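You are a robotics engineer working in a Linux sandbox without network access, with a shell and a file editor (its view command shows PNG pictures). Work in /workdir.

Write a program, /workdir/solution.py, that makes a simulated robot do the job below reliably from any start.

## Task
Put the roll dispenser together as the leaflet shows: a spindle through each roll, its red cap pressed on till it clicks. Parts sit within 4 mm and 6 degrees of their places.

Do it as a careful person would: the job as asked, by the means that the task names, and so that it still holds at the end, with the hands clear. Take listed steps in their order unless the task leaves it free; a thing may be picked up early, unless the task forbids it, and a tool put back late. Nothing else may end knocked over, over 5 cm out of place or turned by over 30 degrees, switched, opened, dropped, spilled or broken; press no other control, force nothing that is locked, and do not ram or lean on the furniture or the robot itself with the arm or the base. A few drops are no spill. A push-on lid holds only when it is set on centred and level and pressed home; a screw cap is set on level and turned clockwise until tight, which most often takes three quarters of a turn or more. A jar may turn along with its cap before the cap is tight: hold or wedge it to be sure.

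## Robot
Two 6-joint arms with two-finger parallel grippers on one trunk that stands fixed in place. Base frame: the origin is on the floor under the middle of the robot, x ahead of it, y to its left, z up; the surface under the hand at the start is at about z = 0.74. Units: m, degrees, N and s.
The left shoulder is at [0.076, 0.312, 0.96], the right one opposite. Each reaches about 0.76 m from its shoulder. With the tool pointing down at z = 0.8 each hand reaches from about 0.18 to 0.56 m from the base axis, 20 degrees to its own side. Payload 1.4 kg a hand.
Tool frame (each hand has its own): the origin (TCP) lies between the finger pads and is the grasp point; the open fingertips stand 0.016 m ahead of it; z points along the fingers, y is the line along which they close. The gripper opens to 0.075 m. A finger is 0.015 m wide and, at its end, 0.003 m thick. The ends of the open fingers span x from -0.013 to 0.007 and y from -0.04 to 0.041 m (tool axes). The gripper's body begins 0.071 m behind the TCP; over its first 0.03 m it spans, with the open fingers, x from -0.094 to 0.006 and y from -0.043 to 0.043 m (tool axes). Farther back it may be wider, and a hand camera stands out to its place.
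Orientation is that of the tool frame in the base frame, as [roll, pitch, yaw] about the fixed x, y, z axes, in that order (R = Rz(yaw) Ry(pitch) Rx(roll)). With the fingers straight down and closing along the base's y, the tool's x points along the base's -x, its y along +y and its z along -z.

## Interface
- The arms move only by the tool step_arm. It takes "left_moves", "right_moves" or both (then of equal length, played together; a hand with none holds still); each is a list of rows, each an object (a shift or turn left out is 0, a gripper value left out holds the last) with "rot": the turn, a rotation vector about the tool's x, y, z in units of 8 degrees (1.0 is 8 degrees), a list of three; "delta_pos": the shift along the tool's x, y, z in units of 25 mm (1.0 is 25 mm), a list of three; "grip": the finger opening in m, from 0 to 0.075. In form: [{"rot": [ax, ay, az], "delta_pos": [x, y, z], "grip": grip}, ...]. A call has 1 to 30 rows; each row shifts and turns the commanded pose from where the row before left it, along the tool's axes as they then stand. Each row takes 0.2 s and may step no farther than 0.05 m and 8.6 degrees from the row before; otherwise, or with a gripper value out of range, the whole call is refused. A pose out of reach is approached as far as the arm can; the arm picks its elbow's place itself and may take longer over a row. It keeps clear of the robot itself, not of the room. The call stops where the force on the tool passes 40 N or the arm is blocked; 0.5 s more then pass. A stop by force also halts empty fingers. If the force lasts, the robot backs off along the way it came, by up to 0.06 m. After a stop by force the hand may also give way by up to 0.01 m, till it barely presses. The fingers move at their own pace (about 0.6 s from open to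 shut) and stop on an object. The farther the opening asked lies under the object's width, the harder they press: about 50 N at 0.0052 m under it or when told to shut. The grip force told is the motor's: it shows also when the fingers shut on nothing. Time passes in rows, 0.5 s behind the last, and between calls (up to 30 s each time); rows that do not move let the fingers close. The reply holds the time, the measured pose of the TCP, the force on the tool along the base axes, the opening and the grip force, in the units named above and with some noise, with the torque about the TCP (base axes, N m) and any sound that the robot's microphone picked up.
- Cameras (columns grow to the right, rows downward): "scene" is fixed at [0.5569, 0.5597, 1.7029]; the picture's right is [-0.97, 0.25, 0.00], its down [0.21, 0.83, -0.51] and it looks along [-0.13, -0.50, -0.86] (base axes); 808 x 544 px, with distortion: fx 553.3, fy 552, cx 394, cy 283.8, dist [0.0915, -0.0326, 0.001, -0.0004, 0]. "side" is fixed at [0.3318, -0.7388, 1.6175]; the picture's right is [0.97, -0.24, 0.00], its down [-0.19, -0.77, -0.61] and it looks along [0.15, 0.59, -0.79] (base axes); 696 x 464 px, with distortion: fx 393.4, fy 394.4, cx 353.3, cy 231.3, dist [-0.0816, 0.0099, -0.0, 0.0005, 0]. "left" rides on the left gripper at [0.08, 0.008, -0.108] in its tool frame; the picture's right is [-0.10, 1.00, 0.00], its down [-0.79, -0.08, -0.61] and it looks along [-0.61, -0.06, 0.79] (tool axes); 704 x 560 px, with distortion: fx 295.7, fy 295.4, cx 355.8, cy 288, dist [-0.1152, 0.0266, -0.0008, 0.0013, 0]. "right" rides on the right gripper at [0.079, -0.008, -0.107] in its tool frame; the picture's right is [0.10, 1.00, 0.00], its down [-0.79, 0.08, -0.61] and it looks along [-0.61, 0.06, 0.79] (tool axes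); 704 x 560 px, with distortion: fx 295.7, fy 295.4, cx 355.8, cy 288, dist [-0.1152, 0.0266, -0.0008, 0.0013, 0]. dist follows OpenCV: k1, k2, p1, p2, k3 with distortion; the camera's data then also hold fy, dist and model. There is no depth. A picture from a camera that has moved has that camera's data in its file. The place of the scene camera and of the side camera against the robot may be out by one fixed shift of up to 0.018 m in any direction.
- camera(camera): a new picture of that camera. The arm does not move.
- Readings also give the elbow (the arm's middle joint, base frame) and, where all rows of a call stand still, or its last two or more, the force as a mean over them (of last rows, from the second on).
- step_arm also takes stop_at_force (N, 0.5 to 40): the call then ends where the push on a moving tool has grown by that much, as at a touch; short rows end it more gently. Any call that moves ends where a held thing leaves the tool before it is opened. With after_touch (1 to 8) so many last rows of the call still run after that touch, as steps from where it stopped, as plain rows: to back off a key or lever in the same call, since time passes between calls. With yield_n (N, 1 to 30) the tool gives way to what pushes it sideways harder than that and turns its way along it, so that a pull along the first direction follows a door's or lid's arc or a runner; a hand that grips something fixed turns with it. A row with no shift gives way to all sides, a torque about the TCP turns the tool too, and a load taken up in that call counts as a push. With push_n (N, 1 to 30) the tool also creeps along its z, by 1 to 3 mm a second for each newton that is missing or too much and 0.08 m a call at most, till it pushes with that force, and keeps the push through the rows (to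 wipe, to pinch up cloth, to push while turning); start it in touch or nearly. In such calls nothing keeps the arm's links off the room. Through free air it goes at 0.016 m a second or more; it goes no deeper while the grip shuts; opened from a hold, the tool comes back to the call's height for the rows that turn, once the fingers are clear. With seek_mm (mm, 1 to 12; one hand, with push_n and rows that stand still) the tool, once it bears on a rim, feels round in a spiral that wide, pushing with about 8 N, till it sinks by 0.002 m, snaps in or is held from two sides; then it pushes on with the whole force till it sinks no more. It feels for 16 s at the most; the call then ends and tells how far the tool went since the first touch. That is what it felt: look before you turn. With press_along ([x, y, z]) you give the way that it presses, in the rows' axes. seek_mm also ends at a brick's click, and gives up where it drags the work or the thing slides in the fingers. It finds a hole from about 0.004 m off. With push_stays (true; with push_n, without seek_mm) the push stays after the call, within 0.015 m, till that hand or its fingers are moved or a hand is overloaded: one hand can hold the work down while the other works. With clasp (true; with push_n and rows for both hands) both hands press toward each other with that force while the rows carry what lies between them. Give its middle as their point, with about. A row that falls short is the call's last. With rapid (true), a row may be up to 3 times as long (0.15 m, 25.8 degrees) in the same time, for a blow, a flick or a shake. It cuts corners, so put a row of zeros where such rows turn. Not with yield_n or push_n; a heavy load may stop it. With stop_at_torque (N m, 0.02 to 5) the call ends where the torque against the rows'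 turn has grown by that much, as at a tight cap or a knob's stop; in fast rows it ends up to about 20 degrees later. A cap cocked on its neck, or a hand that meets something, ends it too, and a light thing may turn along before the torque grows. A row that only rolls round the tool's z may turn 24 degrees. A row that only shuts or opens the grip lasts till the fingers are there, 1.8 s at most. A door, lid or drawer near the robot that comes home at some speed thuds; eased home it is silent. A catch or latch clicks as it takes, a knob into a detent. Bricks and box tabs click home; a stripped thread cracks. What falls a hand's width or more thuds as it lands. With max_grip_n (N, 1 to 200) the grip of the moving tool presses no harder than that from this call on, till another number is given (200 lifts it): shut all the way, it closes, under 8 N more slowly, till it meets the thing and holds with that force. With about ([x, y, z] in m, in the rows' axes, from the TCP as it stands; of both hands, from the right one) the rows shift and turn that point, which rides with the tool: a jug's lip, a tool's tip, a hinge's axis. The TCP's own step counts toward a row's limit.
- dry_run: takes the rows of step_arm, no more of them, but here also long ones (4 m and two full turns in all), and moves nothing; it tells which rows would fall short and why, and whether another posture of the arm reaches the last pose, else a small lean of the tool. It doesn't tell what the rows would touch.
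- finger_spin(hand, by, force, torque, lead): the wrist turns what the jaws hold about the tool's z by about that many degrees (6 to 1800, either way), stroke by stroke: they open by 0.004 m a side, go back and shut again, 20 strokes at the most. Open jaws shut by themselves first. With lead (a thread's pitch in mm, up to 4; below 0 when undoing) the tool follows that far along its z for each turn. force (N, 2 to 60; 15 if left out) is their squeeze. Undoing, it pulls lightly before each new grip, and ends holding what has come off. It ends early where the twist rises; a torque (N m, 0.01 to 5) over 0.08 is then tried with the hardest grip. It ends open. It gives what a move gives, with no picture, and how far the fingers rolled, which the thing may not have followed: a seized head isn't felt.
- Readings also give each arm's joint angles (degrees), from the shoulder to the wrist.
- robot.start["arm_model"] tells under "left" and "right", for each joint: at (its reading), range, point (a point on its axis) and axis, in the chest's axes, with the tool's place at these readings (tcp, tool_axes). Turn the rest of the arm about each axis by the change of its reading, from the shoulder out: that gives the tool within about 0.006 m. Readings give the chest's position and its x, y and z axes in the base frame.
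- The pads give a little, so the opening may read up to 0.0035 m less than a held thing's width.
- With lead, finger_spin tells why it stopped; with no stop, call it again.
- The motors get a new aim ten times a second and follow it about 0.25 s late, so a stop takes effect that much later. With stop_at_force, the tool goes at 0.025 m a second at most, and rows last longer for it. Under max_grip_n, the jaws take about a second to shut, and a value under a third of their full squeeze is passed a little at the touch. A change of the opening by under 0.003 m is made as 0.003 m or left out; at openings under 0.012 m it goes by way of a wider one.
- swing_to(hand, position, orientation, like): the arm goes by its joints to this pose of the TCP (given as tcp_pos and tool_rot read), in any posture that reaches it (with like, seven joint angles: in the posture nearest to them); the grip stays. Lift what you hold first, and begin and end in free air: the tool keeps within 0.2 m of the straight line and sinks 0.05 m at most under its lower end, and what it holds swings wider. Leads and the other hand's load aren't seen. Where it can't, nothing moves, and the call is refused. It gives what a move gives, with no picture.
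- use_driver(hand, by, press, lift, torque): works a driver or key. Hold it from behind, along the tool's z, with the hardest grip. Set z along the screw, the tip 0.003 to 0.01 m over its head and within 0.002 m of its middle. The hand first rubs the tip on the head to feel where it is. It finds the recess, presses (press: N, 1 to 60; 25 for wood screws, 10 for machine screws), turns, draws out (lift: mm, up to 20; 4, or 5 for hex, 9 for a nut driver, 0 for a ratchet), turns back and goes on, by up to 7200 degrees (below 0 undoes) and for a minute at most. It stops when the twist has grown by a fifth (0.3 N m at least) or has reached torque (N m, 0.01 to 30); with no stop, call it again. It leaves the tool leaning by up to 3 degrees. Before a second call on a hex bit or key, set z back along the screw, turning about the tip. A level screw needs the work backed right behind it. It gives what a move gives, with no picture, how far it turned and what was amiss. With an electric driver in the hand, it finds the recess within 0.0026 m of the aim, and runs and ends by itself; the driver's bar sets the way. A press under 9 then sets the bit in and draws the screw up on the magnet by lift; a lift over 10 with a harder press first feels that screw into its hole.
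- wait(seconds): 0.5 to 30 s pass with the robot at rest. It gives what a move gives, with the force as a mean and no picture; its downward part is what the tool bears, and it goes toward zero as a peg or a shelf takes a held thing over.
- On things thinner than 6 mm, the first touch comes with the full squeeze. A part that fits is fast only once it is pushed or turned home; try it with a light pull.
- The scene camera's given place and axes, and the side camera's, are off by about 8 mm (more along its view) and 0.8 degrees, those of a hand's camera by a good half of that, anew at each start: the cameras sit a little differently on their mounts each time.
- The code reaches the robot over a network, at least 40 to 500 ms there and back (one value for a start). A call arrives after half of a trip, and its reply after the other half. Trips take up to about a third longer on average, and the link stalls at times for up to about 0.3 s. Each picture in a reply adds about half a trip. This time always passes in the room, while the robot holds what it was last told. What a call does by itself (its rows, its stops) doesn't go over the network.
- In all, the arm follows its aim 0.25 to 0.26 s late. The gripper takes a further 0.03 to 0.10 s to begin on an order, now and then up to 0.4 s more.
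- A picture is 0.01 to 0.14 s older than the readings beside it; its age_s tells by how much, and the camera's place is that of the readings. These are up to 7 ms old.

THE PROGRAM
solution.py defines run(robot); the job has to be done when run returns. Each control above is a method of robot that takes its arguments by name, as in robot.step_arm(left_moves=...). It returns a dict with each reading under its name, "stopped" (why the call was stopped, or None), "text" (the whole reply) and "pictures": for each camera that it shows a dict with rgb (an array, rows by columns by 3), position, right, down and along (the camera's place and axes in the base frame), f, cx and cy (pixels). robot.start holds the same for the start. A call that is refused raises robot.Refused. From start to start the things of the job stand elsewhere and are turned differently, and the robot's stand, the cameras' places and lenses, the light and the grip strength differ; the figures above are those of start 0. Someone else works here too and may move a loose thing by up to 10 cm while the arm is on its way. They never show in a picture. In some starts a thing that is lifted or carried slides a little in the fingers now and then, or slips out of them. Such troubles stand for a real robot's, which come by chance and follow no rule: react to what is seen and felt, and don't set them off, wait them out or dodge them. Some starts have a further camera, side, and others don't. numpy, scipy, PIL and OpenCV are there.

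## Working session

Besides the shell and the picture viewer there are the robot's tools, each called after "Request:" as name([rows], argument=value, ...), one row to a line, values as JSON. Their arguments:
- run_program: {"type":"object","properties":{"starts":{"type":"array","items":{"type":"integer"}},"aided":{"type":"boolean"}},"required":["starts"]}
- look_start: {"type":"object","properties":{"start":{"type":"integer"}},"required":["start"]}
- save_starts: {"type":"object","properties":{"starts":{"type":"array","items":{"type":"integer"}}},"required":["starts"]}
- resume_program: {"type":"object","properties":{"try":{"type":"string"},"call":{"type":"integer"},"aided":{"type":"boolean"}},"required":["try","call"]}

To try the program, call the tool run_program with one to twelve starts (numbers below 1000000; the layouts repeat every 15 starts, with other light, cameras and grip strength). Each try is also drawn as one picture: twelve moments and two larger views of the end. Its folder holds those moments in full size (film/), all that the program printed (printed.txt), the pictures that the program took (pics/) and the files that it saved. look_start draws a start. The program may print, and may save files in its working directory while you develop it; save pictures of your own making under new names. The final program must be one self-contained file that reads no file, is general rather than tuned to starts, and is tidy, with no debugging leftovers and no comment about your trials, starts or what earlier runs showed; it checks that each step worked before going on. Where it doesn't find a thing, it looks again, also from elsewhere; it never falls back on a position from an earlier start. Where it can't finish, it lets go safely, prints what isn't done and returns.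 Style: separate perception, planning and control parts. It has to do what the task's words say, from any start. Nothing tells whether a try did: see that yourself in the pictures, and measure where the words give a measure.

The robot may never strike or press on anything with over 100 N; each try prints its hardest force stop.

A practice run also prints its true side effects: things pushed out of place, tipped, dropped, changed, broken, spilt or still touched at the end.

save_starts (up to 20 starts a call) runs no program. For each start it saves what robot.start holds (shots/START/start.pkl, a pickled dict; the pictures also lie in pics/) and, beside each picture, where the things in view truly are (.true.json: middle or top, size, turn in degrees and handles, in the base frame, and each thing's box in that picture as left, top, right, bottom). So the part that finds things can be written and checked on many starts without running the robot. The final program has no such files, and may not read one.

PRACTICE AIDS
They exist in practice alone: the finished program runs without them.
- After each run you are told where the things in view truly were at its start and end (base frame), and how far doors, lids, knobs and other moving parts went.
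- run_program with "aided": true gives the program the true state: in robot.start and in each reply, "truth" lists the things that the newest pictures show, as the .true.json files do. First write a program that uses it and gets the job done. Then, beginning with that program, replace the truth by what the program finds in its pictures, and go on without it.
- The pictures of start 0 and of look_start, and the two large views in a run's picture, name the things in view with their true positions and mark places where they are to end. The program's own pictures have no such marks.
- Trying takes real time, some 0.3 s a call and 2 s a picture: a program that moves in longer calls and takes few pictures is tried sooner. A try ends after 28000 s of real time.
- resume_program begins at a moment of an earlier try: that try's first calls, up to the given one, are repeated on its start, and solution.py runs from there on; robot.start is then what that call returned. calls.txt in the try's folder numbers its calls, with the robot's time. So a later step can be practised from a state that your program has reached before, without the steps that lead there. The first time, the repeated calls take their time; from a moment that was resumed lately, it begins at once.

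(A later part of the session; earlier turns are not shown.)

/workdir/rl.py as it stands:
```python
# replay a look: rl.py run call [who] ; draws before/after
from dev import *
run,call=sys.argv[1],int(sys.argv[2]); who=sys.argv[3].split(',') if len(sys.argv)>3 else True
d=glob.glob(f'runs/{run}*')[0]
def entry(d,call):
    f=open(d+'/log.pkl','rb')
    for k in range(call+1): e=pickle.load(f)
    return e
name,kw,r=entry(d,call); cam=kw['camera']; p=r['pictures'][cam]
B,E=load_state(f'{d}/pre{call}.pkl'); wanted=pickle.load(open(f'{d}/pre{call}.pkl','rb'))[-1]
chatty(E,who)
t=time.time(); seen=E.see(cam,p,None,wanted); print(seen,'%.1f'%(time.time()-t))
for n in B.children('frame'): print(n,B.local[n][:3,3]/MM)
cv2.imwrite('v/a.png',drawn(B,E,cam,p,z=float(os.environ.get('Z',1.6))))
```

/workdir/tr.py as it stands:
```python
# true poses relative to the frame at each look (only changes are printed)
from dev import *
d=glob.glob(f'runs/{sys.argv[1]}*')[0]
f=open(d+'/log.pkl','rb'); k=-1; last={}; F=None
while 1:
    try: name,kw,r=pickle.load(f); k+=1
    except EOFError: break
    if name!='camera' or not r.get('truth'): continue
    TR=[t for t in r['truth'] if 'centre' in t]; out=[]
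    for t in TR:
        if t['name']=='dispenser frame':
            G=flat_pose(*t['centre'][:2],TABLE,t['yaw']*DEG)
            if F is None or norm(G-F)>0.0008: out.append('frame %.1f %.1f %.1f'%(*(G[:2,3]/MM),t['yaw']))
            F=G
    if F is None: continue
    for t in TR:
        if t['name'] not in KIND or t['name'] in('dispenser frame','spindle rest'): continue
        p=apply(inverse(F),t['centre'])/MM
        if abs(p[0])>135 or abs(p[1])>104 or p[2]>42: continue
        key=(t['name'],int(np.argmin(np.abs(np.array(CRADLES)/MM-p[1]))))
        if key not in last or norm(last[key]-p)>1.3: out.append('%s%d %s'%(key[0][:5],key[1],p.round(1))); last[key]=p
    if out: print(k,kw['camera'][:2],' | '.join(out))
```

```bash
cd /workdir; Z=1.2 python3 rl.py 011_start25 171 "green roll,spindle 3"; cp v/a.png v/b.png; python3 tr.py 011_start25 | tail -12; sed -n 182,240p runs/011_start20/trace.txt | cut -c1-220
```

```text
    green roll right sd4.0 84 m0.96 c0.29 e79 sh0.53 surp 2.6 [432.31 346.16 777.1 ]
    green roll right sd3.2 81 m0.93 c0.30 e71 sh0.51 surp 3.1 [431.37 345.97 775.78]
    spindle 3 right sd3.0 49 m0.59 c0.95 e16 sh0.60 surp 2.0 [430.47 335.67 775.44]
    green roll right sd6.0 81 m0.95 c0.29 e74 sh0.51 surp 3.0 [431.36 346.49 775.29]
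{'leaflet', 'spindle 2', 'frame', 'brown roll', 'cap 1', 'spindle 1', 'white roll', 'spindle 3'} 2.3
white roll [-0.49 16.33 35.98]
brown roll [  1.26 -43.22  35.66]
spindle 1 [  5.85 -43.63  35.6 ]
spindle 2 [ 6.15 16.69 35.64]
spindle 3 [ 5.57 75.84 35.17]
30 le frame 354.0 339.0 -90.0
47 le food 0 [-2. 77. 36.]
75 le cling1 [-1. 15. 36.]
90 le bakin2 [ -1. -43.  36.]
98 le food 0 [ 0. 77. 36.]
116 le spind2 [ 41. -43.  35.]
124 ri spind2 [  3. -43.  36.]
140 le cling1 [-1. 17. 36.] | spind1 [38. 16. 37.]
146 ri spind1 [ 4. 16. 36.]
164 le food 0 [-5. 77. 36.] | spind0 [38. 77. 39.]
171 ri spind0 [ 4. 76. 36.]
300 sc food 0 [-4. 75. 36.]
==== fit_spindle() after call 172 t326
  173 t331 approach>go>travel R n12 at[ 298 -645  832] F[-2  3  0] w43.7 lead[0 0 0 0 0 0] push0   
174 LOOK right by approach 0.6s rest:2,-9,0/-1 bar:-2,-11,0/-1 s1:1,-8,0/0
  175 t334 take>close_in>line R n5 at[ 302 -637  768] F[0 0 0] w43.7 lead[0 0 0 0 0 0] push0   
  176 t335 close_in>settle>line R n1 at[ 302 -638  766] F[-1  1  0] w43.7 lead[0 0 0 0 0 0] push0   
  177 t336 close_in>settle>line R n1 at[ 301 -638  765] F[ 1 -2 -1] w43.7 lead[0 0 0 0 0 0] push0   
  178 t336 close_in>settle>line R n1 at[ 302 -639  767] F[ 0 -4  0] w43.7 lead[0 0 0 0 0 0] push0   
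  179 t337 take>close_in>grip R n1 at[ 302 -640  768] F[-1  2  0] w27.0 lead[0 0 0 0 0 0] push0   
  180 t339 fetch>lift>line R n5 at[ 302 -640  825] F[ 1  0 -2] w27.0 lead[0 0 0 0 0 0] push0   
  181 t344 watch_lane>go>travel L n19 at[ 426 -135  883] F[-2  2  1] w75.0 lead[ 0  0 -1  0  0 -1] push0   
  182 t346 line_up>go>travel R n7 at[ 550 -546  820] F[-5  3 -1] w26.7 lead[ 0 -1  1  0  1  0] push0 on frame [129.4  79.4  70. ] [373.4  77.1  72.3]  
183 LOOK left by line_up 1.9s frame:6,-7,0/-1 rest:2,-9,0/-1 green:7,-8,0/-1 white:7,-7,0/-1 brown:6,-7,0/-1 bar:-2,-11,0/-1 s1:5,-10,10/-161
  184 t349 go>settle>line R n1 at[ 548 -542  817] F[ 5 -4 -1] w26.7 lead[ 0 -2  3 -1  1  0] push0 on frame [124.8  75.4  72.5] [368.8  76.   70.6]  
  185 t350 go>settle>line R n1 at[ 546 -540  817] F[ 5 -2 -1] w26.7 lead[ 0 -2  2 -1  0  0] push0 on frame [122.7  73.3  74.1] [366.7  74.1  71. ]  
  186 t350 go>settle>line R n1 at[ 549 -543  824] F[-4  4  0] w26.7 lead[ 0 -1  3 -1  0  0] push0 on frame [126.9  76.7  75.9] [370.9  77.2  77.1]  
187 LOOK left by line_up 1.5s frame:6,-7,0/-1 rest:2,-9,0/-1 green:7,-8,0/-1 white:7,-7,0/-1 brown:6,-7,0/-1 bar:-2,-11,0/-1 s1:6,-9,8/-167
  188 t353 settle_load>settle>line R n1 at[ 548 -541  820] F[1 0 0] w26.7 lead[ 0  0 -1  1  0  0] push0 on frame [124.7  77.   72.8] [368.7  75.8  73.2]  
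  189 t354 push_in>slide>line R n4 at[ 548 -540  785] F[-5  4  0] w26.7 lead[0 0 0 0 0 0] push0 on frame [123.8  75.1  40.5] [367.8  75.9  38. ]  
190 LOOK left by pass_wall 1.6s frame:6,-7,0/-1 rest:2,-9,0/-1 green:7,-8,0/-1 white:7,-7,0/-1 brown:6,-7,0/-1 bar:-2,-11,0/-1 s1:6,-9,8/-172
  191 t357 settle_load>settle>line R n1 at[ 546 -540  781] F[ 3 -2  0] w26.7 lead[ 0  0 -1  0  0  0] push0 on frame [123.1  74.5  37.8] [367.1  74.4  34.5]  
  192 t358 settle_load>settle>line R n1 at[ 550 -543  788] F[-5  3  0] w26.7 lead[0 0 0 0 0 0] push0 on frame [126.7  78.3  41.3] [370.7  77.9  41.5]  
  193 t359 settle_load>settle>line R n1 at[ 548 -540  781] F[ 5 -3 -2] w26.7 lead[ 0  0 -1  1  0  0] push0 on frame [123.5  75.6  36.1] [367.5  75.6  34.5]  
  194 t361 pass_wall>slide>line R n7 at[ 550 -524  784] F[ 3 -8  0] w26.7 lead[ 1  0  1  3  2 -1] push0 on frame [109.7  81.5  20.1] [353.1  80.9  36.9]  
  195 t362 push_in>pass_wall>line R n5 at[ 550 -546  784] F[-4  4  0] w26.7 lead[ 0 -1  3 -1  0  0] push0 on frame [129.8  77.8  36.1] [373.8  76.8  37. ]  
196 LOOK left by pass_wall 2.0s frame:6,-7,0/-1 rest:2,-9,0/0 green:7,-8,0/-1 white:7,-7,0/-2 brown:6,-7,0/-1 bar:-2,-11,0/-1 s1:5,-6,6/-179
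  197 t365 settle_load>settle>line R n1 at[ 546 -542  782] F[ 4 -3 -1] w26.7 lead[ 0 -1  2 -1  0 -1] push0 on frame [121.4  70.7  42.4] [365.3  73.2  35.5]  
  198 t366 settle_load>settle>line R n1 at[ 549 -544  783] F[-2  0  0] w26.7 lead[0 0 0 0 0 0] push0 on frame [124.1  77.2  40.3] [368.1  76.6  37.1]  
  199 t367 settle_load>settle>line R n1 at[ 552 -547  788] F[-4  3 -1] w26.7 lead[0 0 1 0 0 0] push0 on frame [127.8  79.5  43.8] [371.8  78.5  41.8]  
  200 t370 pass_wall>slide>line R n9 at[ 548 -525  782] F[  4 -11  -1] w26.7 lead[1 0 1 3 2 0] push0 on frame [106.4  82.8  21.8] [350.1  79.1  34.2]  
  201 t371 push_in>pass_wall>line R n6 at[ 551 -547  784] F[-4  4  0] w26.7 lead[0 0 1 0 0 0] push0 on frame [128.1  78.1  36. ] [372.1  77.1  37.6]  
202 LOOK left by pass_wall 2.1s frame:6,-7,0/-1 rest:2,-9,0/0 green:7,-8,0/-1 white:7,-7,0/-2 brown:6,-7,0/-1 bar:-2,-11,0/-1 s1:5,-6,5/177
  203 t374 settle_load>settle>line R n1 at[ 547 -544  780] F[ 4 -4 -1] w26.7 lead[ 0 -1  2 -1  0  0] push0 on frame [123.6  75.9  40.6] [367.5  74.2  34.8]  
  204 t375 settle_load>settle>line R n1 at[ 548 -545  785] F[ 4 -2 -1] w26.7 lead[ 0 -1  1 -1  0  0] push0 on frame [124.4  79.5  41.3] [368.4  75.3  38.8]  
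  205 t376 settle_load>settle>line R n1 at[ 550 -547  786] F[-5  4  0] w26.7 lead[0 0 1 0 0 0] push0 on frame [126.5  81.3  40.9] [370.5  77.   40.1]  
  206 t378 pass_wall>slide>line R n8 at[ 549 -525  782] F[ 3 -8  0] w26.7 lead[1 0 1 3 2 0] push0 on frame [106.2  86.5  21.8] [349.8  79.9  35. ]  
  207 t380 push_in>pass_wall>line R n5 at[ 551 -549  784] F[-3  3 -1] w26.7 lead[0 0 0 1 0 0] push0 on frame [128.9  77.9  36. ] [372.9  76.6  38.1]  
208 LOOK left by pass_wall 1.9s frame:6,-6,0/-1 rest:2,-9,0/0 green:7,-8,0/-1 white:7,-7,1/-2 brown:6,-7,0/-1 bar:-2,-11,0/-1 s1:2,-1,3/176
  209 t383 settle_load>settle>line R n1 at[ 550 -548  781] F[ 1 -1  0] w26.7 lead[ 0  0  1 -1  0  0] push0 on frame [123.7  68.9  42.6] [367.6  74.4  36.9]  
  210 t384 settle_load>settle>line R n1 at[ 550 -548  780] F[ 4 -4 -2] w26.7 lead[0 0 0 0 0 0] push0 on frame [123.9  72.6  38.5] [367.8  75.6  35.4]  
  211 t384 settle_load>settle>line R n1 at[ 552 -550  783] F[-1  1 -1] w26.7 lead[ 0 -1  1  0  0  0] push0 on frame [126.2  74.4  39.6] [370.2  76.9  37.6]  
  212 t387 pass_wall>slide>line R n8 at[ 549 -526  784] F[ 4 -8 -1] w26.7 lead[ 1  0  1  2  1 -1] push0 on frame [102.2  77.1  28.1] [346.   78.7  38.2]  
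  213 t388 push_in>pass_wall>line R n5 at[ 551 -553  782] F[-4  3  0] w26.7 lead[0 0 0 0 0 0] push0 on frame [128.8  77.7  36.8] [372.8  76.   37.4]  
214 LOOK left by pass_wall 1.8s frame:6,-6,0/-1 rest:2,-9,0/0 green:7,-8,0/-1 white:7,-7,1/-2 brown:6,-7,0/-1 bar:-2,-11,0/-1 s1:1,0,1/174
  215 t391 settle_load>settle>line R n1 at[ 550 -549  778] F[ 4 -3 -3] w26.7 lead[ 0 -1  1  0  0  0] push0 on frame [122.6  72.7  35.4] [366.6  74.3  34. ]  
  216 t392 settle_load>settle>line R n1 at[ 551 -550  782] F[ 1  0 -1] w26.7 lead[ 0 -1  1  0  0 -1] push0 on frame [124.6  74.7  35.5] [368.5  75.9  37.6]  
  217 t394 pass_wall>slide>line R n8 at[ 546 -516  782] F[ 4 -3 -2] w26.7 lead[ 0 -1  1  0  0  0] push0 on frame [89.6 78.6 35.8] [333.6  77.3  37.7]  
  218 t397 push_in>slide>line R n14 at[ 512 -339  783] F[ 2 -1 -2] w26.7 lead[0 0 0 0 0 0] push0 on frame [-90.2  78.6  37.5] [153.7  76.7  38.4]  
219 LOOK left by pass_wall 1.6s frame:6,-7,0/-1 rest:2,-9,0/0 green:7,-8,0/-1 white:7,-7,1/-2 brown:6,-7,0/-1 bar:-2,-11,0/-1 s3:7,-8,0/-1
  220 t400 settle_load>settle>line R n1 at[ 512 -338  783] F[ 0  0 -1] w26.7 lead[0 0 0 1 0 0] push0 on frame [-91.5  78.   37.3] [152.5  76.6  38.2]  
  221 t401 settle_load>settle>line R n1 at[ 511 -337  783] F[-2  1  0] w26.7 lead[0 0 0 1 1 1] push0 on frame [-92.3  77.5  39.9] [151.7  76.5  39.1]  
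  222 t402 settle_load>settle>line R n1 at[ 512 -338  783] F[-2  0  0] w26.7 lead[0 0 0 1 1 0] push0 on frame [-91.7  75.8  39.1] [152.3  76.5  38.3]  
  223 t403 pass_wall>slide>line R n6 at[ 507 -313  781] F[ 2 -2  0] w26.7 lead[0 0 0 1 0 0] push0 on frame [-116.7   75.3   39.7] [127.2  76.8  36.5]  
  224 t405 push_in>slide>line R n3 at[ 504 -300  781] F[ 3 -1  0] w26.7 lead[0 0 0 1 0 0] push0 on frame [-130.1   77.3   39.1] [113.9  76.2  36.5]  
  225 t406 fit_spindle>let_go>grip R n1 at[ 503 -300  780] F[-2  0  0] w41.8 lead[0 0 1 0 0 0] push0   
  226 t407 let_go>back_off>line R n5 at[ 481 -307  840] F[ 1  1 -1] w41.8 lead[0 0 0 1 0 0] push0   
227 LOOK right by confirm 1.3s frame:6,-7,0/-1 rest:2,-9,0/0 green:8,-8,0/-1 white:7,-7,1/-1 brown:6,-6,0/-1 s2:7,-7,0/-1 s3:7,-8,0/-1 ['MISSED', 'spindle 1']
228 LOOK scene by find 1.5s frame:6,-7,0/-1 rest:2,-9,0/0 white:7,-7,1/-1 brown:6,-6,0/-1 bar:-1,-11,0/-1 s2:6,-7,0/-1 s3:7,-8,0/0 c1:11,-7,0/-1 ['MISSED', 'spindle 1'] ['LOST', 'cap 2']
229 LOOK side by find 1.8s frame:6,-7,0/-1 rest:2,-9,0/0 green:7,-7,0/-1 white:7,-6,1/-1 brown:6,-6,0/-1 bar:-1,-11,0/-1 s1:6,-4,0/180 s2:6,-7,0/-1 s3:7,-8,-1/0 c1:11,-7,0/-1 c2:11,-7,0/-180 c3:8,-5,0/0
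==== centre_roll(1,) after call 229 t407
```

View /workdir/v/b.png

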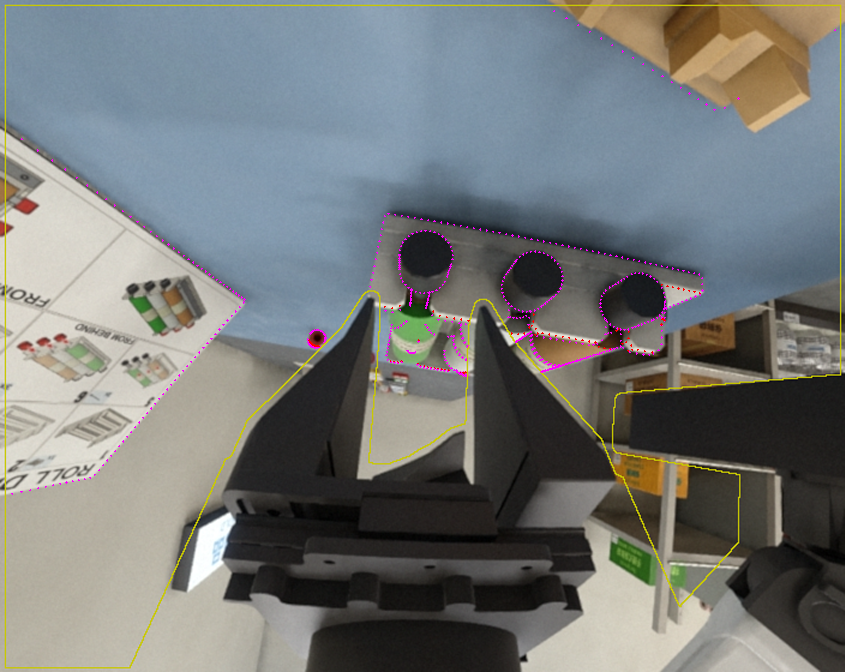

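```bash
cd /workdir; sed -n 326,380p runs/011_start20/trace.txt | cut -c1-200; echo ...; sed -n 434,515p runs/011_start20/trace.txt | grep -v "feel_for\|settle" | cut -c1-200 | tail -48
```

```text
==== fit_cap() after call 300 t512
  301 t516 approach>go>travel L n7 at[577 134 803] F[0 0 0] w44.6 lead[ 0  0 -1  0  0 -1] push0   
302 LOOK left by approach 3.2s bar:-1,-11,-1/-1 ['MISSED', 'cap 1'] ['LOST', 'cap 1']
303 LOOK scene by find 1.6s frame:6,-7,1/-1 rest:2,-9,0/0 green:7,-8,0/-1 white:7,-7,0/-1 brown:6,-6,0/-1 s1:5,-8,0/179 s2:5,-7,-1/-1 s3:6,-7,0/-1 c1:11,-8,0/180 c2:8,-7,-1/-1 c3:7,-6,-1/-1
  304 t527 approach>go>travel L n24 at[564  85 822] F[ 5 -1  0] w44.6 lead[ 0  0 -1  0  0  0] push0   
305 LOOK left by approach 0.3s c1:10,-8,0/180
  306 t529 take>close_in>line L n5 at[581  80 764] F[-4  1  1] w44.6 lead[0 0 0 0 0 0] push0   
  307 t530 close_in>settle>line L n1 at[581  80 762] F[1 0 1] w44.6 lead[ 0  0 -1  0  0  0] push0   
  308 t531 take>close_in>grip L n1 at[581  80 762] F[-1  0  1] w27.0 lead[0 0 0 0 0 0] push0   
  309 t533 shift>lift>line L n5 at[580  80 815] F[ 0  0 -2] w26.7 lead[ 0 -1 -1  1  0  0] push0   
  310 t538 lay_down>go>travel L n22 at[520 151 815] F[-1  1  0] w26.7 lead[ 0  0 -2  1  0  0] push0   
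311 LOOK left by lay_down 0.3s c1:11,-4,0/179
  312 t540 shift>lay_down>line L n3 at[521 153 777] F[1 0 1] w26.7 lead[ 0  0 -1  1  0  0] push0   
  313 t541 shift>lay_down>line L n3 at[520 152 762] F[-1  0  4] w26.7 lead[ 0  1 -1  1  0  0] push0   
  314 t542 lay_down>let_go>grip L n1 at[520 152 759] F[ 2  0 -1] w43.7 lead[ 0  0 -1  0  0  0] push0   
  315 t543 let_go>back_off>line L n4 at[517 153 818] F[ 1  0 -1] w43.7 lead[ 0  0 -2  1  0  0] push0   
316 LOOK left by lay_down 0.5s c1:11,-3,0/179
  317 t546 approach>go>travel L n7 at[517 203 807] F[-3  0  0] w43.7 lead[ 0  0 -1  0 -1  0] push0   
318 LOOK left by approach 1.3s frame:6,-6,1/-1 green:7,-7,0/-1 white:7,-7,0/-1 bar:-1,-10,-1/0 s1:5,-7,0/179 c1:11,-3,0/179 c3:7,-5,-1/-1
  319 t549 take>close_in>line L n5 at[523 155 757] F[-3  2  4] w43.7 lead[ 0  0  0 -1  0  0] push0   
  320 t550 close_in>settle>line L n1 at[523 155 757] F[4 1 2] w43.7 lead[0 0 0 0 0 0] push0   
  321 t551 close_in>settle>line L n1 at[519 155 758] F[-3  0  1] w43.7 lead[ 0 -1  0  0  0  0] push0   
  322 t552 close_in>settle>line L n1 at[520 156 758] F[2 0 2] w43.7 lead[0 0 0 0 0 0] push0   
  323 t553 take>close_in>grip L n1 at[519 155 758] F[0 1 0] w27.0 lead[0 0 0 0 0 0] push0   
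  324 t555 fetch>lift>line L n5 at[519 156 816] F[ 1  0 -1] w27.0 lead[ 0 -1  0  0  0  0] push0   
  325 t556 approach>go>travel R n3 at[ 514 -332  844] F[-5  2 -1] w44.6 lead[ 0  0  1 -1  0  0] push0   
326 LOOK right by approach 1.5s frame:6,-6,1/-1 rest:2,-8,0/0 green:7,-7,0/-1 white:7,-9,0/-1 brown:6,-5,1/-1 s1:5,-8,0/179 s2:4,-5,0/0 s3:5,-5,0/-1
  327 t559 hold_knob>close_in>line R n5 at[ 506 -306  782] F[1 0 1] w44.6 lead[0 0 1 0 0 0] push0   
  328 t560 hold_knob>close_in>grip R n1 at[ 506 -304  782] F[1 0 0] w26.7 lead[0 0 1 0 0 0] push0   
  329 t562 press_cap>go>travel L n4 at[453  -8 810] F[ 2 -1 -1] w27.0 lead[ 0 -2  1 -1  0  0] push0 on frame [-151.5   79.8   63.8] [57.3  0.  -0.2]  
  330 t563 fit_cap>press_cap>line L n4 at[447  -6 778] F[-2  1  1] w27.0 lead[0 0 0 0 0 0] push0 on frame [-153.6   74.1   32.1] [57.3  0.  -0.2]  
331 LOOK left by press_cap 1.4s frame:6,-6,1/-1 brown:6,-5,0/-1 c1:8,-6,-1/179 c2:7,-6,-1/-1 c3:7,-6,-1/-1
  332 t566 fit_cap>press_cap>line L n3 at[453 -23 782] F[0 1 1] w27.0 lead[0 0 0 0 1 0] push0 on frame [-136.4   76.8   36.7] [57.3 -0.1  0.3]  
  333 t567 settle_load>settle>line L n1 at[453 -23 782] F[0 0 1] w27.0 lead[0 0 0 0 0 0] push0 on frame [-135.7   76.6   35.9] [57.3  0.1 -0. ]  
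  334 t569 press_cap>push_on>line L n5 at[452 -30 776] F[-3  7  2] w27.0 lead[ 0  0  0 -2 -1  0] push0 on frame [-129.3   74.8   30.3] [57.2  0.8 -2.5]  
  335 t570 push_on>feel_for>line L n5 at[452 -30 774] F[1 2 0] w27.0 lead[ 0  0  0 -2 -1  0] push0 on frame [-129.2   74.4   28.3] [57.2  0.9 -2.7]  
  336 t572 push_on>feel_for>line L n8 at[452 -31 773] F[3 3 0] w27.0 lead[ 0 -1  0 -2 -1  0] push0 on frame [-128.5   74.3   27.1] [57.2  0.9 -2.6]  
  337 t573 press_cap>push_on>exert L n1 at[452 -31 773] F[3 2 0] w27.0 lead[ 0 -1  0 -2 -1  0] push0 on frame [-128.5   74.2   27. ] [57.2  0.9 -2.7]  
  337 t573 press_cap>push_on>exert R n1 at[ 507 -306  782] F[ 1 -3  2] w26.7 lead[0 0 0 0 0 0] push0   
  338 t575 fit_cap>press_cap>line L n4 at[447  -5 775] F[ 2 -2 -1] w27.0 lead[ 0 -1  0  0 -1  0] push0 on frame [-155.1   74.2   28.7] [57.3  0.5 -1. ]  
339 LOOK left by press_cap 1.4s frame:6,-6,1/-1 c1:8,-5,-1/175 c2:7,-6,-1/-1 c3:7,-5,-1/-1
  340 t578 fit_cap>press_cap>line L n4 at[454 -23 784] F[ 2  0 -1] w27.0 lead[0 0 0 0 0 0] push0 on frame [-135.9   77.9   38.7] [57.3 -0.2  0.8]  
  341 t579 settle_load>settle>line L n1 at[452 -24 782] F[ 2 -1  0] w27.0 lead[ 0  0 -1  0  1  0] push0 on frame [-135.5   75.1   35.9] [57.3 -0.5  0.4]  
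  342 t580 settle_load>settle>line L n1 at[453 -23 781] F[-1  2  0] w27.0 lead[0 0 0 0 0 0] push0 on frame [-135.5   76.1   35.6] [57.3  0.3 -0.1]  
  343 t581 press_cap>push_on>line L n5 at[454 -31 778] F[-3  5  2] w27.0 lead[ 0  0 -1 -2 -1  0] push0 on frame [-128.4   75.7   31.5] [57.2  1.  -2.3]  
  344 t583 push_on>feel_for>line L n5 at[453 -31 776] F[1 3 1] w27.0 lead[ 0  0  0 -2 -1  0] push0 on frame [-128.2   74.9   30.2] [57.2  1.  -2.5]  
  345 t585 push_on>feel_for>line L n8 at[454 -31 775] F[3 1 0] w27.0 lead[ 0 -1  0 -1 -1  0] push0 on frame [-128.    75.6   28.9] [57.2  1.1 -2.2]  
  346 t586 press_cap>push_on>exert L n1 at[453 -31 775] F[ 2  1 -1] w27.0 lead[ 0 -1  0 -1 -1  0] push0 on frame [-128.    75.4   28.7] [57.2  1.  -2.2]  
  346 t586 press_cap>push_on>exert R n1 at[ 508 -307  782] F[ 1 -2  1] w26.7 lead[0 0 1 0 0 0] push0   
  347 t588 fit_cap>press_cap>line L n4 at[446  -4 776] F[ 3 -2 -1] w27.0 lead[ 0  0 -1  0  0  0] push0 on frame [-155.8   73.5   30.3] [57.3  0.5 -0.7]  
348 LOOK left by press_cap 1.2s frame:6,-6,1/-1 brown:6,-5,0/-1 c1:8,-4,-1/176 c2:7,-6,-1/-1 c3:7,-5,-1/0
  349 t590 fit_cap>press_cap>line L n4 at[454 -22 787] F[ 1 -1  0] w27.0 lead[ 0  0 -1  0  0  0] push0 on frame [-136.2   77.4   40.7] [57.3 -0.7  0.5]  
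  350 t591 settle_load>settle>line L n1 at[453 -25 785] F[-3  2  1] w27.0 lead[0 0 0 0 0 0] push0 on frame [-133.9   76.5   38.9] [57.3 -0.3  0.2]  
  351 t592 settle_load>settle>line L n1 at[453 -23 785] F[0 0 0] w27.0 lead[ 0 -1  0  0  1  1] push0 on frame [-135.4   76.7   38.7] [57.3 -0.1  0.1]  
  352 t593 press_cap>push_on>line L n5 at[452 -31 780] F[-3  5  2] w27.0 lead[ 0  0  0 -2 -1  0] push0 on frame [-127.9   74.4   33.8] [57.2  1.  -2.3]  
...
  414 t682 let_go>back_off>line L n5 at[524 159 813] F[ 1  0 -1] w44.0 lead[ 0 -1  0  0  0  0] push0   
415 LOOK left by lay_down 0.3s c1:10,-6,0/179
  416 t688 approach>go>travel L n26 at[516 233 807] F[-2 -1  0] w44.0 lead[ 0  0 -1  0 -1  0] push0   
417 LOOK left by approach 1.2s frame:5,-7,2/-1 green:6,-6,0/-1 white:6,-8,1/-1 bar:-2,-11,-1/-1 s1:5,-8,0/179 c1:10,-6,-1/179 c3:6,-6,-1/0
  418 t691 take>close_in>line L n5 at[523 190 758] F[-5  0  2] w44.0 lead[ 0  0  0 -1  0  0] push0   
  422 t694 take>close_in>grip L n1 at[518 188 758] F[-3  2  1] w26.7 lead[ 0 -1  1  0  0  0] push0   
  423 t696 fetch>lift>line L n5 at[515 188 815] F[ 2  0 -1] w26.7 lead[ 0 -1  0  0  0  0] push0   
  424 t699 approach>go>travel R n11 at[ 504 -336  844] F[-5  1  1] w44.6 lead[0 0 0 0 0 0] push0   
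425 LOOK right by approach 1.2s frame:5,-7,2/-1 rest:1,-9,0/0 green:6,-6,0/-1 white:6,-10,0/-1 brown:5,-5,0/-1 s1:5,-8,0/179 s2:4,-6,0/0 s3:4,-6,0/-1
  426 t702 hold_knob>close_in>line R n5 at[ 510 -307  782] F[-1  0  2] w44.6 lead[0 0 0 0 0 0] push0   
  428 t704 hold_knob>close_in>grip R n1 at[ 507 -307  781] F[0 0 0] w26.7 lead[0 0 0 0 0 0] push0   
  429 t705 press_cap>go>travel L n5 at[447  -6 813] F[ 4 -2 -1] w26.7 lead[-1 -1  0 -1  1  1] push0 on frame [-154.7   74.8   66.2] [57.3 -0.5  0.2]  
  430 t707 fit_cap>press_cap>line L n4 at[447  -4 781] F[0 0 2] w26.7 lead[ 0  0 -1  0  1  0] push0 on frame [-156.1   75.2   34.2] [57.3 -0.2  0.1]  
431 LOOK left by press_cap 1.4s frame:5,-7,2/-1 brown:5,-5,0/-1 c1:7,-8,-1/177 c2:6,-7,-1/-1 c3:6,-7,-1/0
  432 t710 fit_cap>press_cap>line L n4 at[453 -25 778] F[-2  2  0] w26.7 lead[ 0 -1  0  0  0  0] push0 on frame [-132.9   77.5   32.3] [57.3 -0.  -0.1]  
  435 t713 press_cap>push_on>line L n5 at[453 -36 781] F[-3  6  0] w26.7 lead[-1  0  0 -2  0  1] push0 on frame [-122.9   74.9   35.4] [57.3  0.6 -1.4]  
  438 t718 press_cap>push_on>exert L n1 at[452 -35 778] F[ 2  1 -1] w26.7 lead[-1 -1  0 -2 -1  0] push0 on frame [-123.1   74.4   32.6] [57.3  0.7 -1.5]  
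  438 t718 press_cap>push_on>exert R n1 at[ 507 -307  781] F[0 0 0] w26.7 lead[0 0 0 0 0 0] push0   
  439 t719 fit_cap>press_cap>line L n4 at[447  -3 775] F[ 3 -1 -1] w26.7 lead[ 0 -1  0  0 -1  0] push0 on frame [-156.2   75.8   29.3] [57.3  0.4 -1. ]  
440 LOOK left by press_cap 1.4s frame:5,-7,2/-1 c1:7,-8,-2/166 c2:6,-7,-1/-1 c3:6,-7,-1/0
  441 t722 fit_cap>press_cap>line L n4 at[453 -23 784] F[-3  2  1] w26.7 lead[ 0  0 -1  0  0  0] push0 on frame [-134.4   77.7   38.2] [57.3 -0.1  0.6]  
  445 t726 press_cap>push_on>line L n5 at[452 -35 778] F[-4  5  1] w26.7 lead[ 0  0  0 -2 -1  0] push0 on frame [-122.8   74.5   31.9] [57.3  0.6 -1.5]  
  448 t731 press_cap>push_on>exert L n1 at[451 -35 776] F[2 2 2] w26.7 lead[ 0 -1  0 -2  0  0] push0 on frame [-122.9   73.1   30.3] [57.3  0.5 -1.6]  
  448 t731 press_cap>push_on>exert R n1 at[ 507 -307  781] F[0 0 0] w26.7 lead[0 0 0 0 0 0] push0   
  449 t732 fit_cap>press_cap>line L n4 at[448  -2 775] F[ 2 -2 -2] w26.7 lead[ 0 -1  0 -1  0  0] push0 on frame [-156.2   76.6   29.4] [57.3  0.4 -0.8]  
450 LOOK left by press_cap 1.4s frame:5,-6,2/-1 c1:8,-9,-1/167 c2:6,-7,-1/-1 c3:6,-7,-1/0
  451 t735 fit_cap>press_cap>line L n4 at[452 -25 788] F[-2  2  1] w26.7 lead[0 0 0 0 0 1] push0 on frame [-133.    76.5   42.5] [57.3 -0.7  0.6]  
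  453 t738 press_cap>push_on>line L n5 at[453 -35 782] F[-3  5  2] w26.7 lead[-1  0  0 -2  0  1] push0 on frame [-122.5   75.1   35.5] [57.3  0.5 -1.5]  
  456 t742 press_cap>push_on>exert L n1 at[453 -35 779] F[ 2  0 -1] w26.7 lead[-1 -1  0 -2 -1  0] push0 on frame [-122.7   75.2   32.6] [57.3  0.8 -1.9]  
  456 t742 press_cap>push_on>exert R n1 at[ 507 -307  781] F[0 0 1] w26.7 lead[0 0 0 0 0 0] push0   
  457 t744 fit_cap>press_cap>line L n4 at[447  -2 776] F[ 3 -2  0] w26.7 lead[0 0 0 0 0 0] push0 on frame [-156.6   75.7   30.3] [57.3  0.5 -0.7]  
458 LOOK left by press_cap 1.0s frame:5,-6,2/-1 brown:5,-5,0/-1 c1:8,-9,-1/170 c2:6,-7,-1/-1 c3:6,-7,-1/0
  459 t746 fit_cap>press_cap>line L n4 at[454 -25 782] F[-1  2  1] w26.7 lead[ 0  0  0 -1  0  0] push0 on frame [-131.7   77.5   36.3] [57.3 -0.6  0.4]  
  462 t750 press_cap>push_on>line L n5 at[452 -35 777] F[-2  5  2] w26.7 lead[-1  0 -1 -1  0  1] push0 on frame [-122.3   74.7   30.8] [57.3  0.6 -1.2]  
  465 t755 press_cap>push_on>exert L n2 at[451 -37 776] F[-3  9  3] w26.7 lead[ 0  0  0 -1  0  0] push4 on frame [-120.7   73.    30.2] [57.3  0.7 -1.2]  
  465 t755 press_cap>push_on>exert R n2 at[ 506 -305  781] F[ 2 -4  0] w26.7 lead[0 0 0 0 0 0] push4   
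  466 t756 press_cap>push_on>exert L n2 at[451 -39 777] F[-4 14  0] w26.7 lead[ 0  0  0 -1  0  0] push8 on frame [-119.1   72.6   31.4] [57.3  0.4 -1. ]  
  466 t756 press_cap>push_on>exert R n2 at[ 506 -303  781] F[ 0 -9 -1] w26.7 lead[ 0  0  0  0 -1  0] push8   
  467 t757 press_cap>push_on>exert L n2 at[454 -44 781] F[-4 15 -2] w26.7 lead[ 0  0  0 -1  0  1] push12 on frame [-113.5   74.2   35.4] [57.3 -0.4  0.1]  snap
  467 t757 press_cap>push_on>exert R n2 at[ 503 -295  785] F[-1 -9  1] w27.0 lead[-1  0  0 -1 -2  0] push12   snap
  468 t758 press_cap>push_on>exert L n6 at[454 -39 778] F[0 2 2] w26.7 lead[0 0 0 0 0 1] push0 on frame [-118.    75.6   31.9] [57.3 -0.3 -0.5]  
  468 t758 press_cap>push_on>exert R n4 at[ 505 -301  785] F[ 0  2 -1] w27.0 lead[ 0  0  0 -1 -1  1] push0   
  469 t760 press_cap>let_go>grip L n1 at[454 -40 778] F[-1  2 -1] w41.8 lead[ 0  0  0 -1  0  0] push0   
  470 t761 let_go>back_off>line L n5 at[447   3 825] F[ 2 -1 -1] w41.8 lead[0 0 0 0 0 0] push0   
  471 t762 fit_cap>let_go>grip R n1 at[ 507 -304  785] F[0 1 0] w41.8 lead[ 0  0  1 -1 -1  0] push0   
  472 t764 let_go>back_off>line R n5 at[ 509 -335  842] F[ 0  0 -1] w41.8 lead[0 0 1 0 0 0] push0   
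473 LOOK left by confirm 1.7s green:5,-1,1/0 white:5,-6,0/0 brown:4,-3,0/0 bar:-2,-11,-1/-1 c1:7,-7,-2/180 c2:5,-5,-1/0 c3:5,-5,-1/0
==== fit_bar() after call 473 t764
```

```bash
cd /workdir; sed -n 348,362p runs/011_start23/trace.txt | cut -c1-220; python3 tr.py 011_start20 | tail -14
```

```text
  317 t573 approach>go>travel L n8 at[277 598 818] F[-4 -2 -1] w43.8 lead[0 0 0 0 0 1] push0   
318 LOOK left by approach 1.4s frame:-3,-2,0/-1 green:-2,-4,-1/-1 white:-2,-2,0/0 brown:-3,-2,0/-1 s1:-3,-5,0/-1 c1:1,1,0/-1 c2:-1,-2,0/-1
  319 t576 take>close_in>line L n5 at[253 600 761] F[0 0 1] w43.8 lead[0 0 1 0 0 0] push0   
  320 t577 close_in>settle>line L n1 at[251 598 758] F[2 2 0] w43.8 lead[0 0 0 1 0 0] push0   
  321 t578 close_in>settle>line L n1 at[253 600 760] F[-2 -2  1] w43.8 lead[0 0 0 1 0 0] push0   
  322 t579 take>close_in>grip L n1 at[253 600 760] F[0 0 0] w26.8 lead[0 0 0 0 0 0] push0   
  323 t581 fetch>lift>line L n5 at[252 600 817] F[ 0  1 -1] w26.8 lead[ 0 -1  0  0  0  0] push0   
  324 t582 approach>go>travel R n2 at[394 121 830] F[ 0 -1 -2] w44.8 lead[ 0  0 -1  1  0  0] push0   
325 LOOK right by approach 2.2s frame:-3,-2,1/-1 green:-3,-4,-1/-1 white:-2,-2,0/-1 brown:-3,-2,0/-1 s1:-3,-4,0/-1 s2:-3,-3,1/179 s3:-3,-5,0/179
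  326 t586 hold_knob>close_in>line R n5 at[380 160 786] F[-2 -3  0] w44.8 lead[ 0  0  0 -1  0  0] push0   
  327 t587 hold_knob>close_in>grip R n1 at[380 161 786] F[-2 -4  0] w44.8 lead[ 0  0  1 -1  0  0] push0   
  328 t589 close_in>back_off>line R n5 at[388 129 843] F[2 1 1] w44.8 lead[ 0 -1  2 -1  0  0] push0   
TROUBLE the right hand did not get hold of the spindle 1 ['attempt', 'method', 'fit_cap', 'hold_knob', 'close_in']
  329 t590 clear_hands>empty_hand>exert L n1 at[253 600 818] F[ 1  0 -1] w26.8 lead[ 0 -1  0  0  0  0] push0   
  330 t596 lay_down>go>travel L n24 at[245 598 809] F[ 0  2 -2] w26.8 lead[ 0 -1  0  0  0  1] push0   
131 ri bakin2 [ -0.3 -44.9  36. ]
156 le cling1 [-4.9 15.4 36. ] | spind1 [43.1 15.4 38. ]
162 ri spind1 [ 4.3 15.4 36. ]
172 ri cling1 [-3.  14.9 36. ]
219 le spind0 [53.7 74.5 37. ]
227 ri spind0 [15.2 76.5 36. ]
241 ri cling1 [-1.8 15.7 36. ]
271 le end c1 [-127.1   17.8   36. ]
300 le end c2 [-127.8  -43.4   36. ]
339 le spind0 [17.  75.1 36. ]
357 le spind0 [18.2 75.9 36. ]
458 le spind0 [20.1 75.5 36. ]
473 le frame 399.0 -175.0 -79.0 | food 0 [ 1.5 76.1 36. ] | spind0 [ 6.6 76.1 36. ] | spind2 [  4.7 -43.7  36. ] | end c0 [-124.8   76.2   36. ]
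503 ri guide2 [ -0.9 -88.5  25. ]
```

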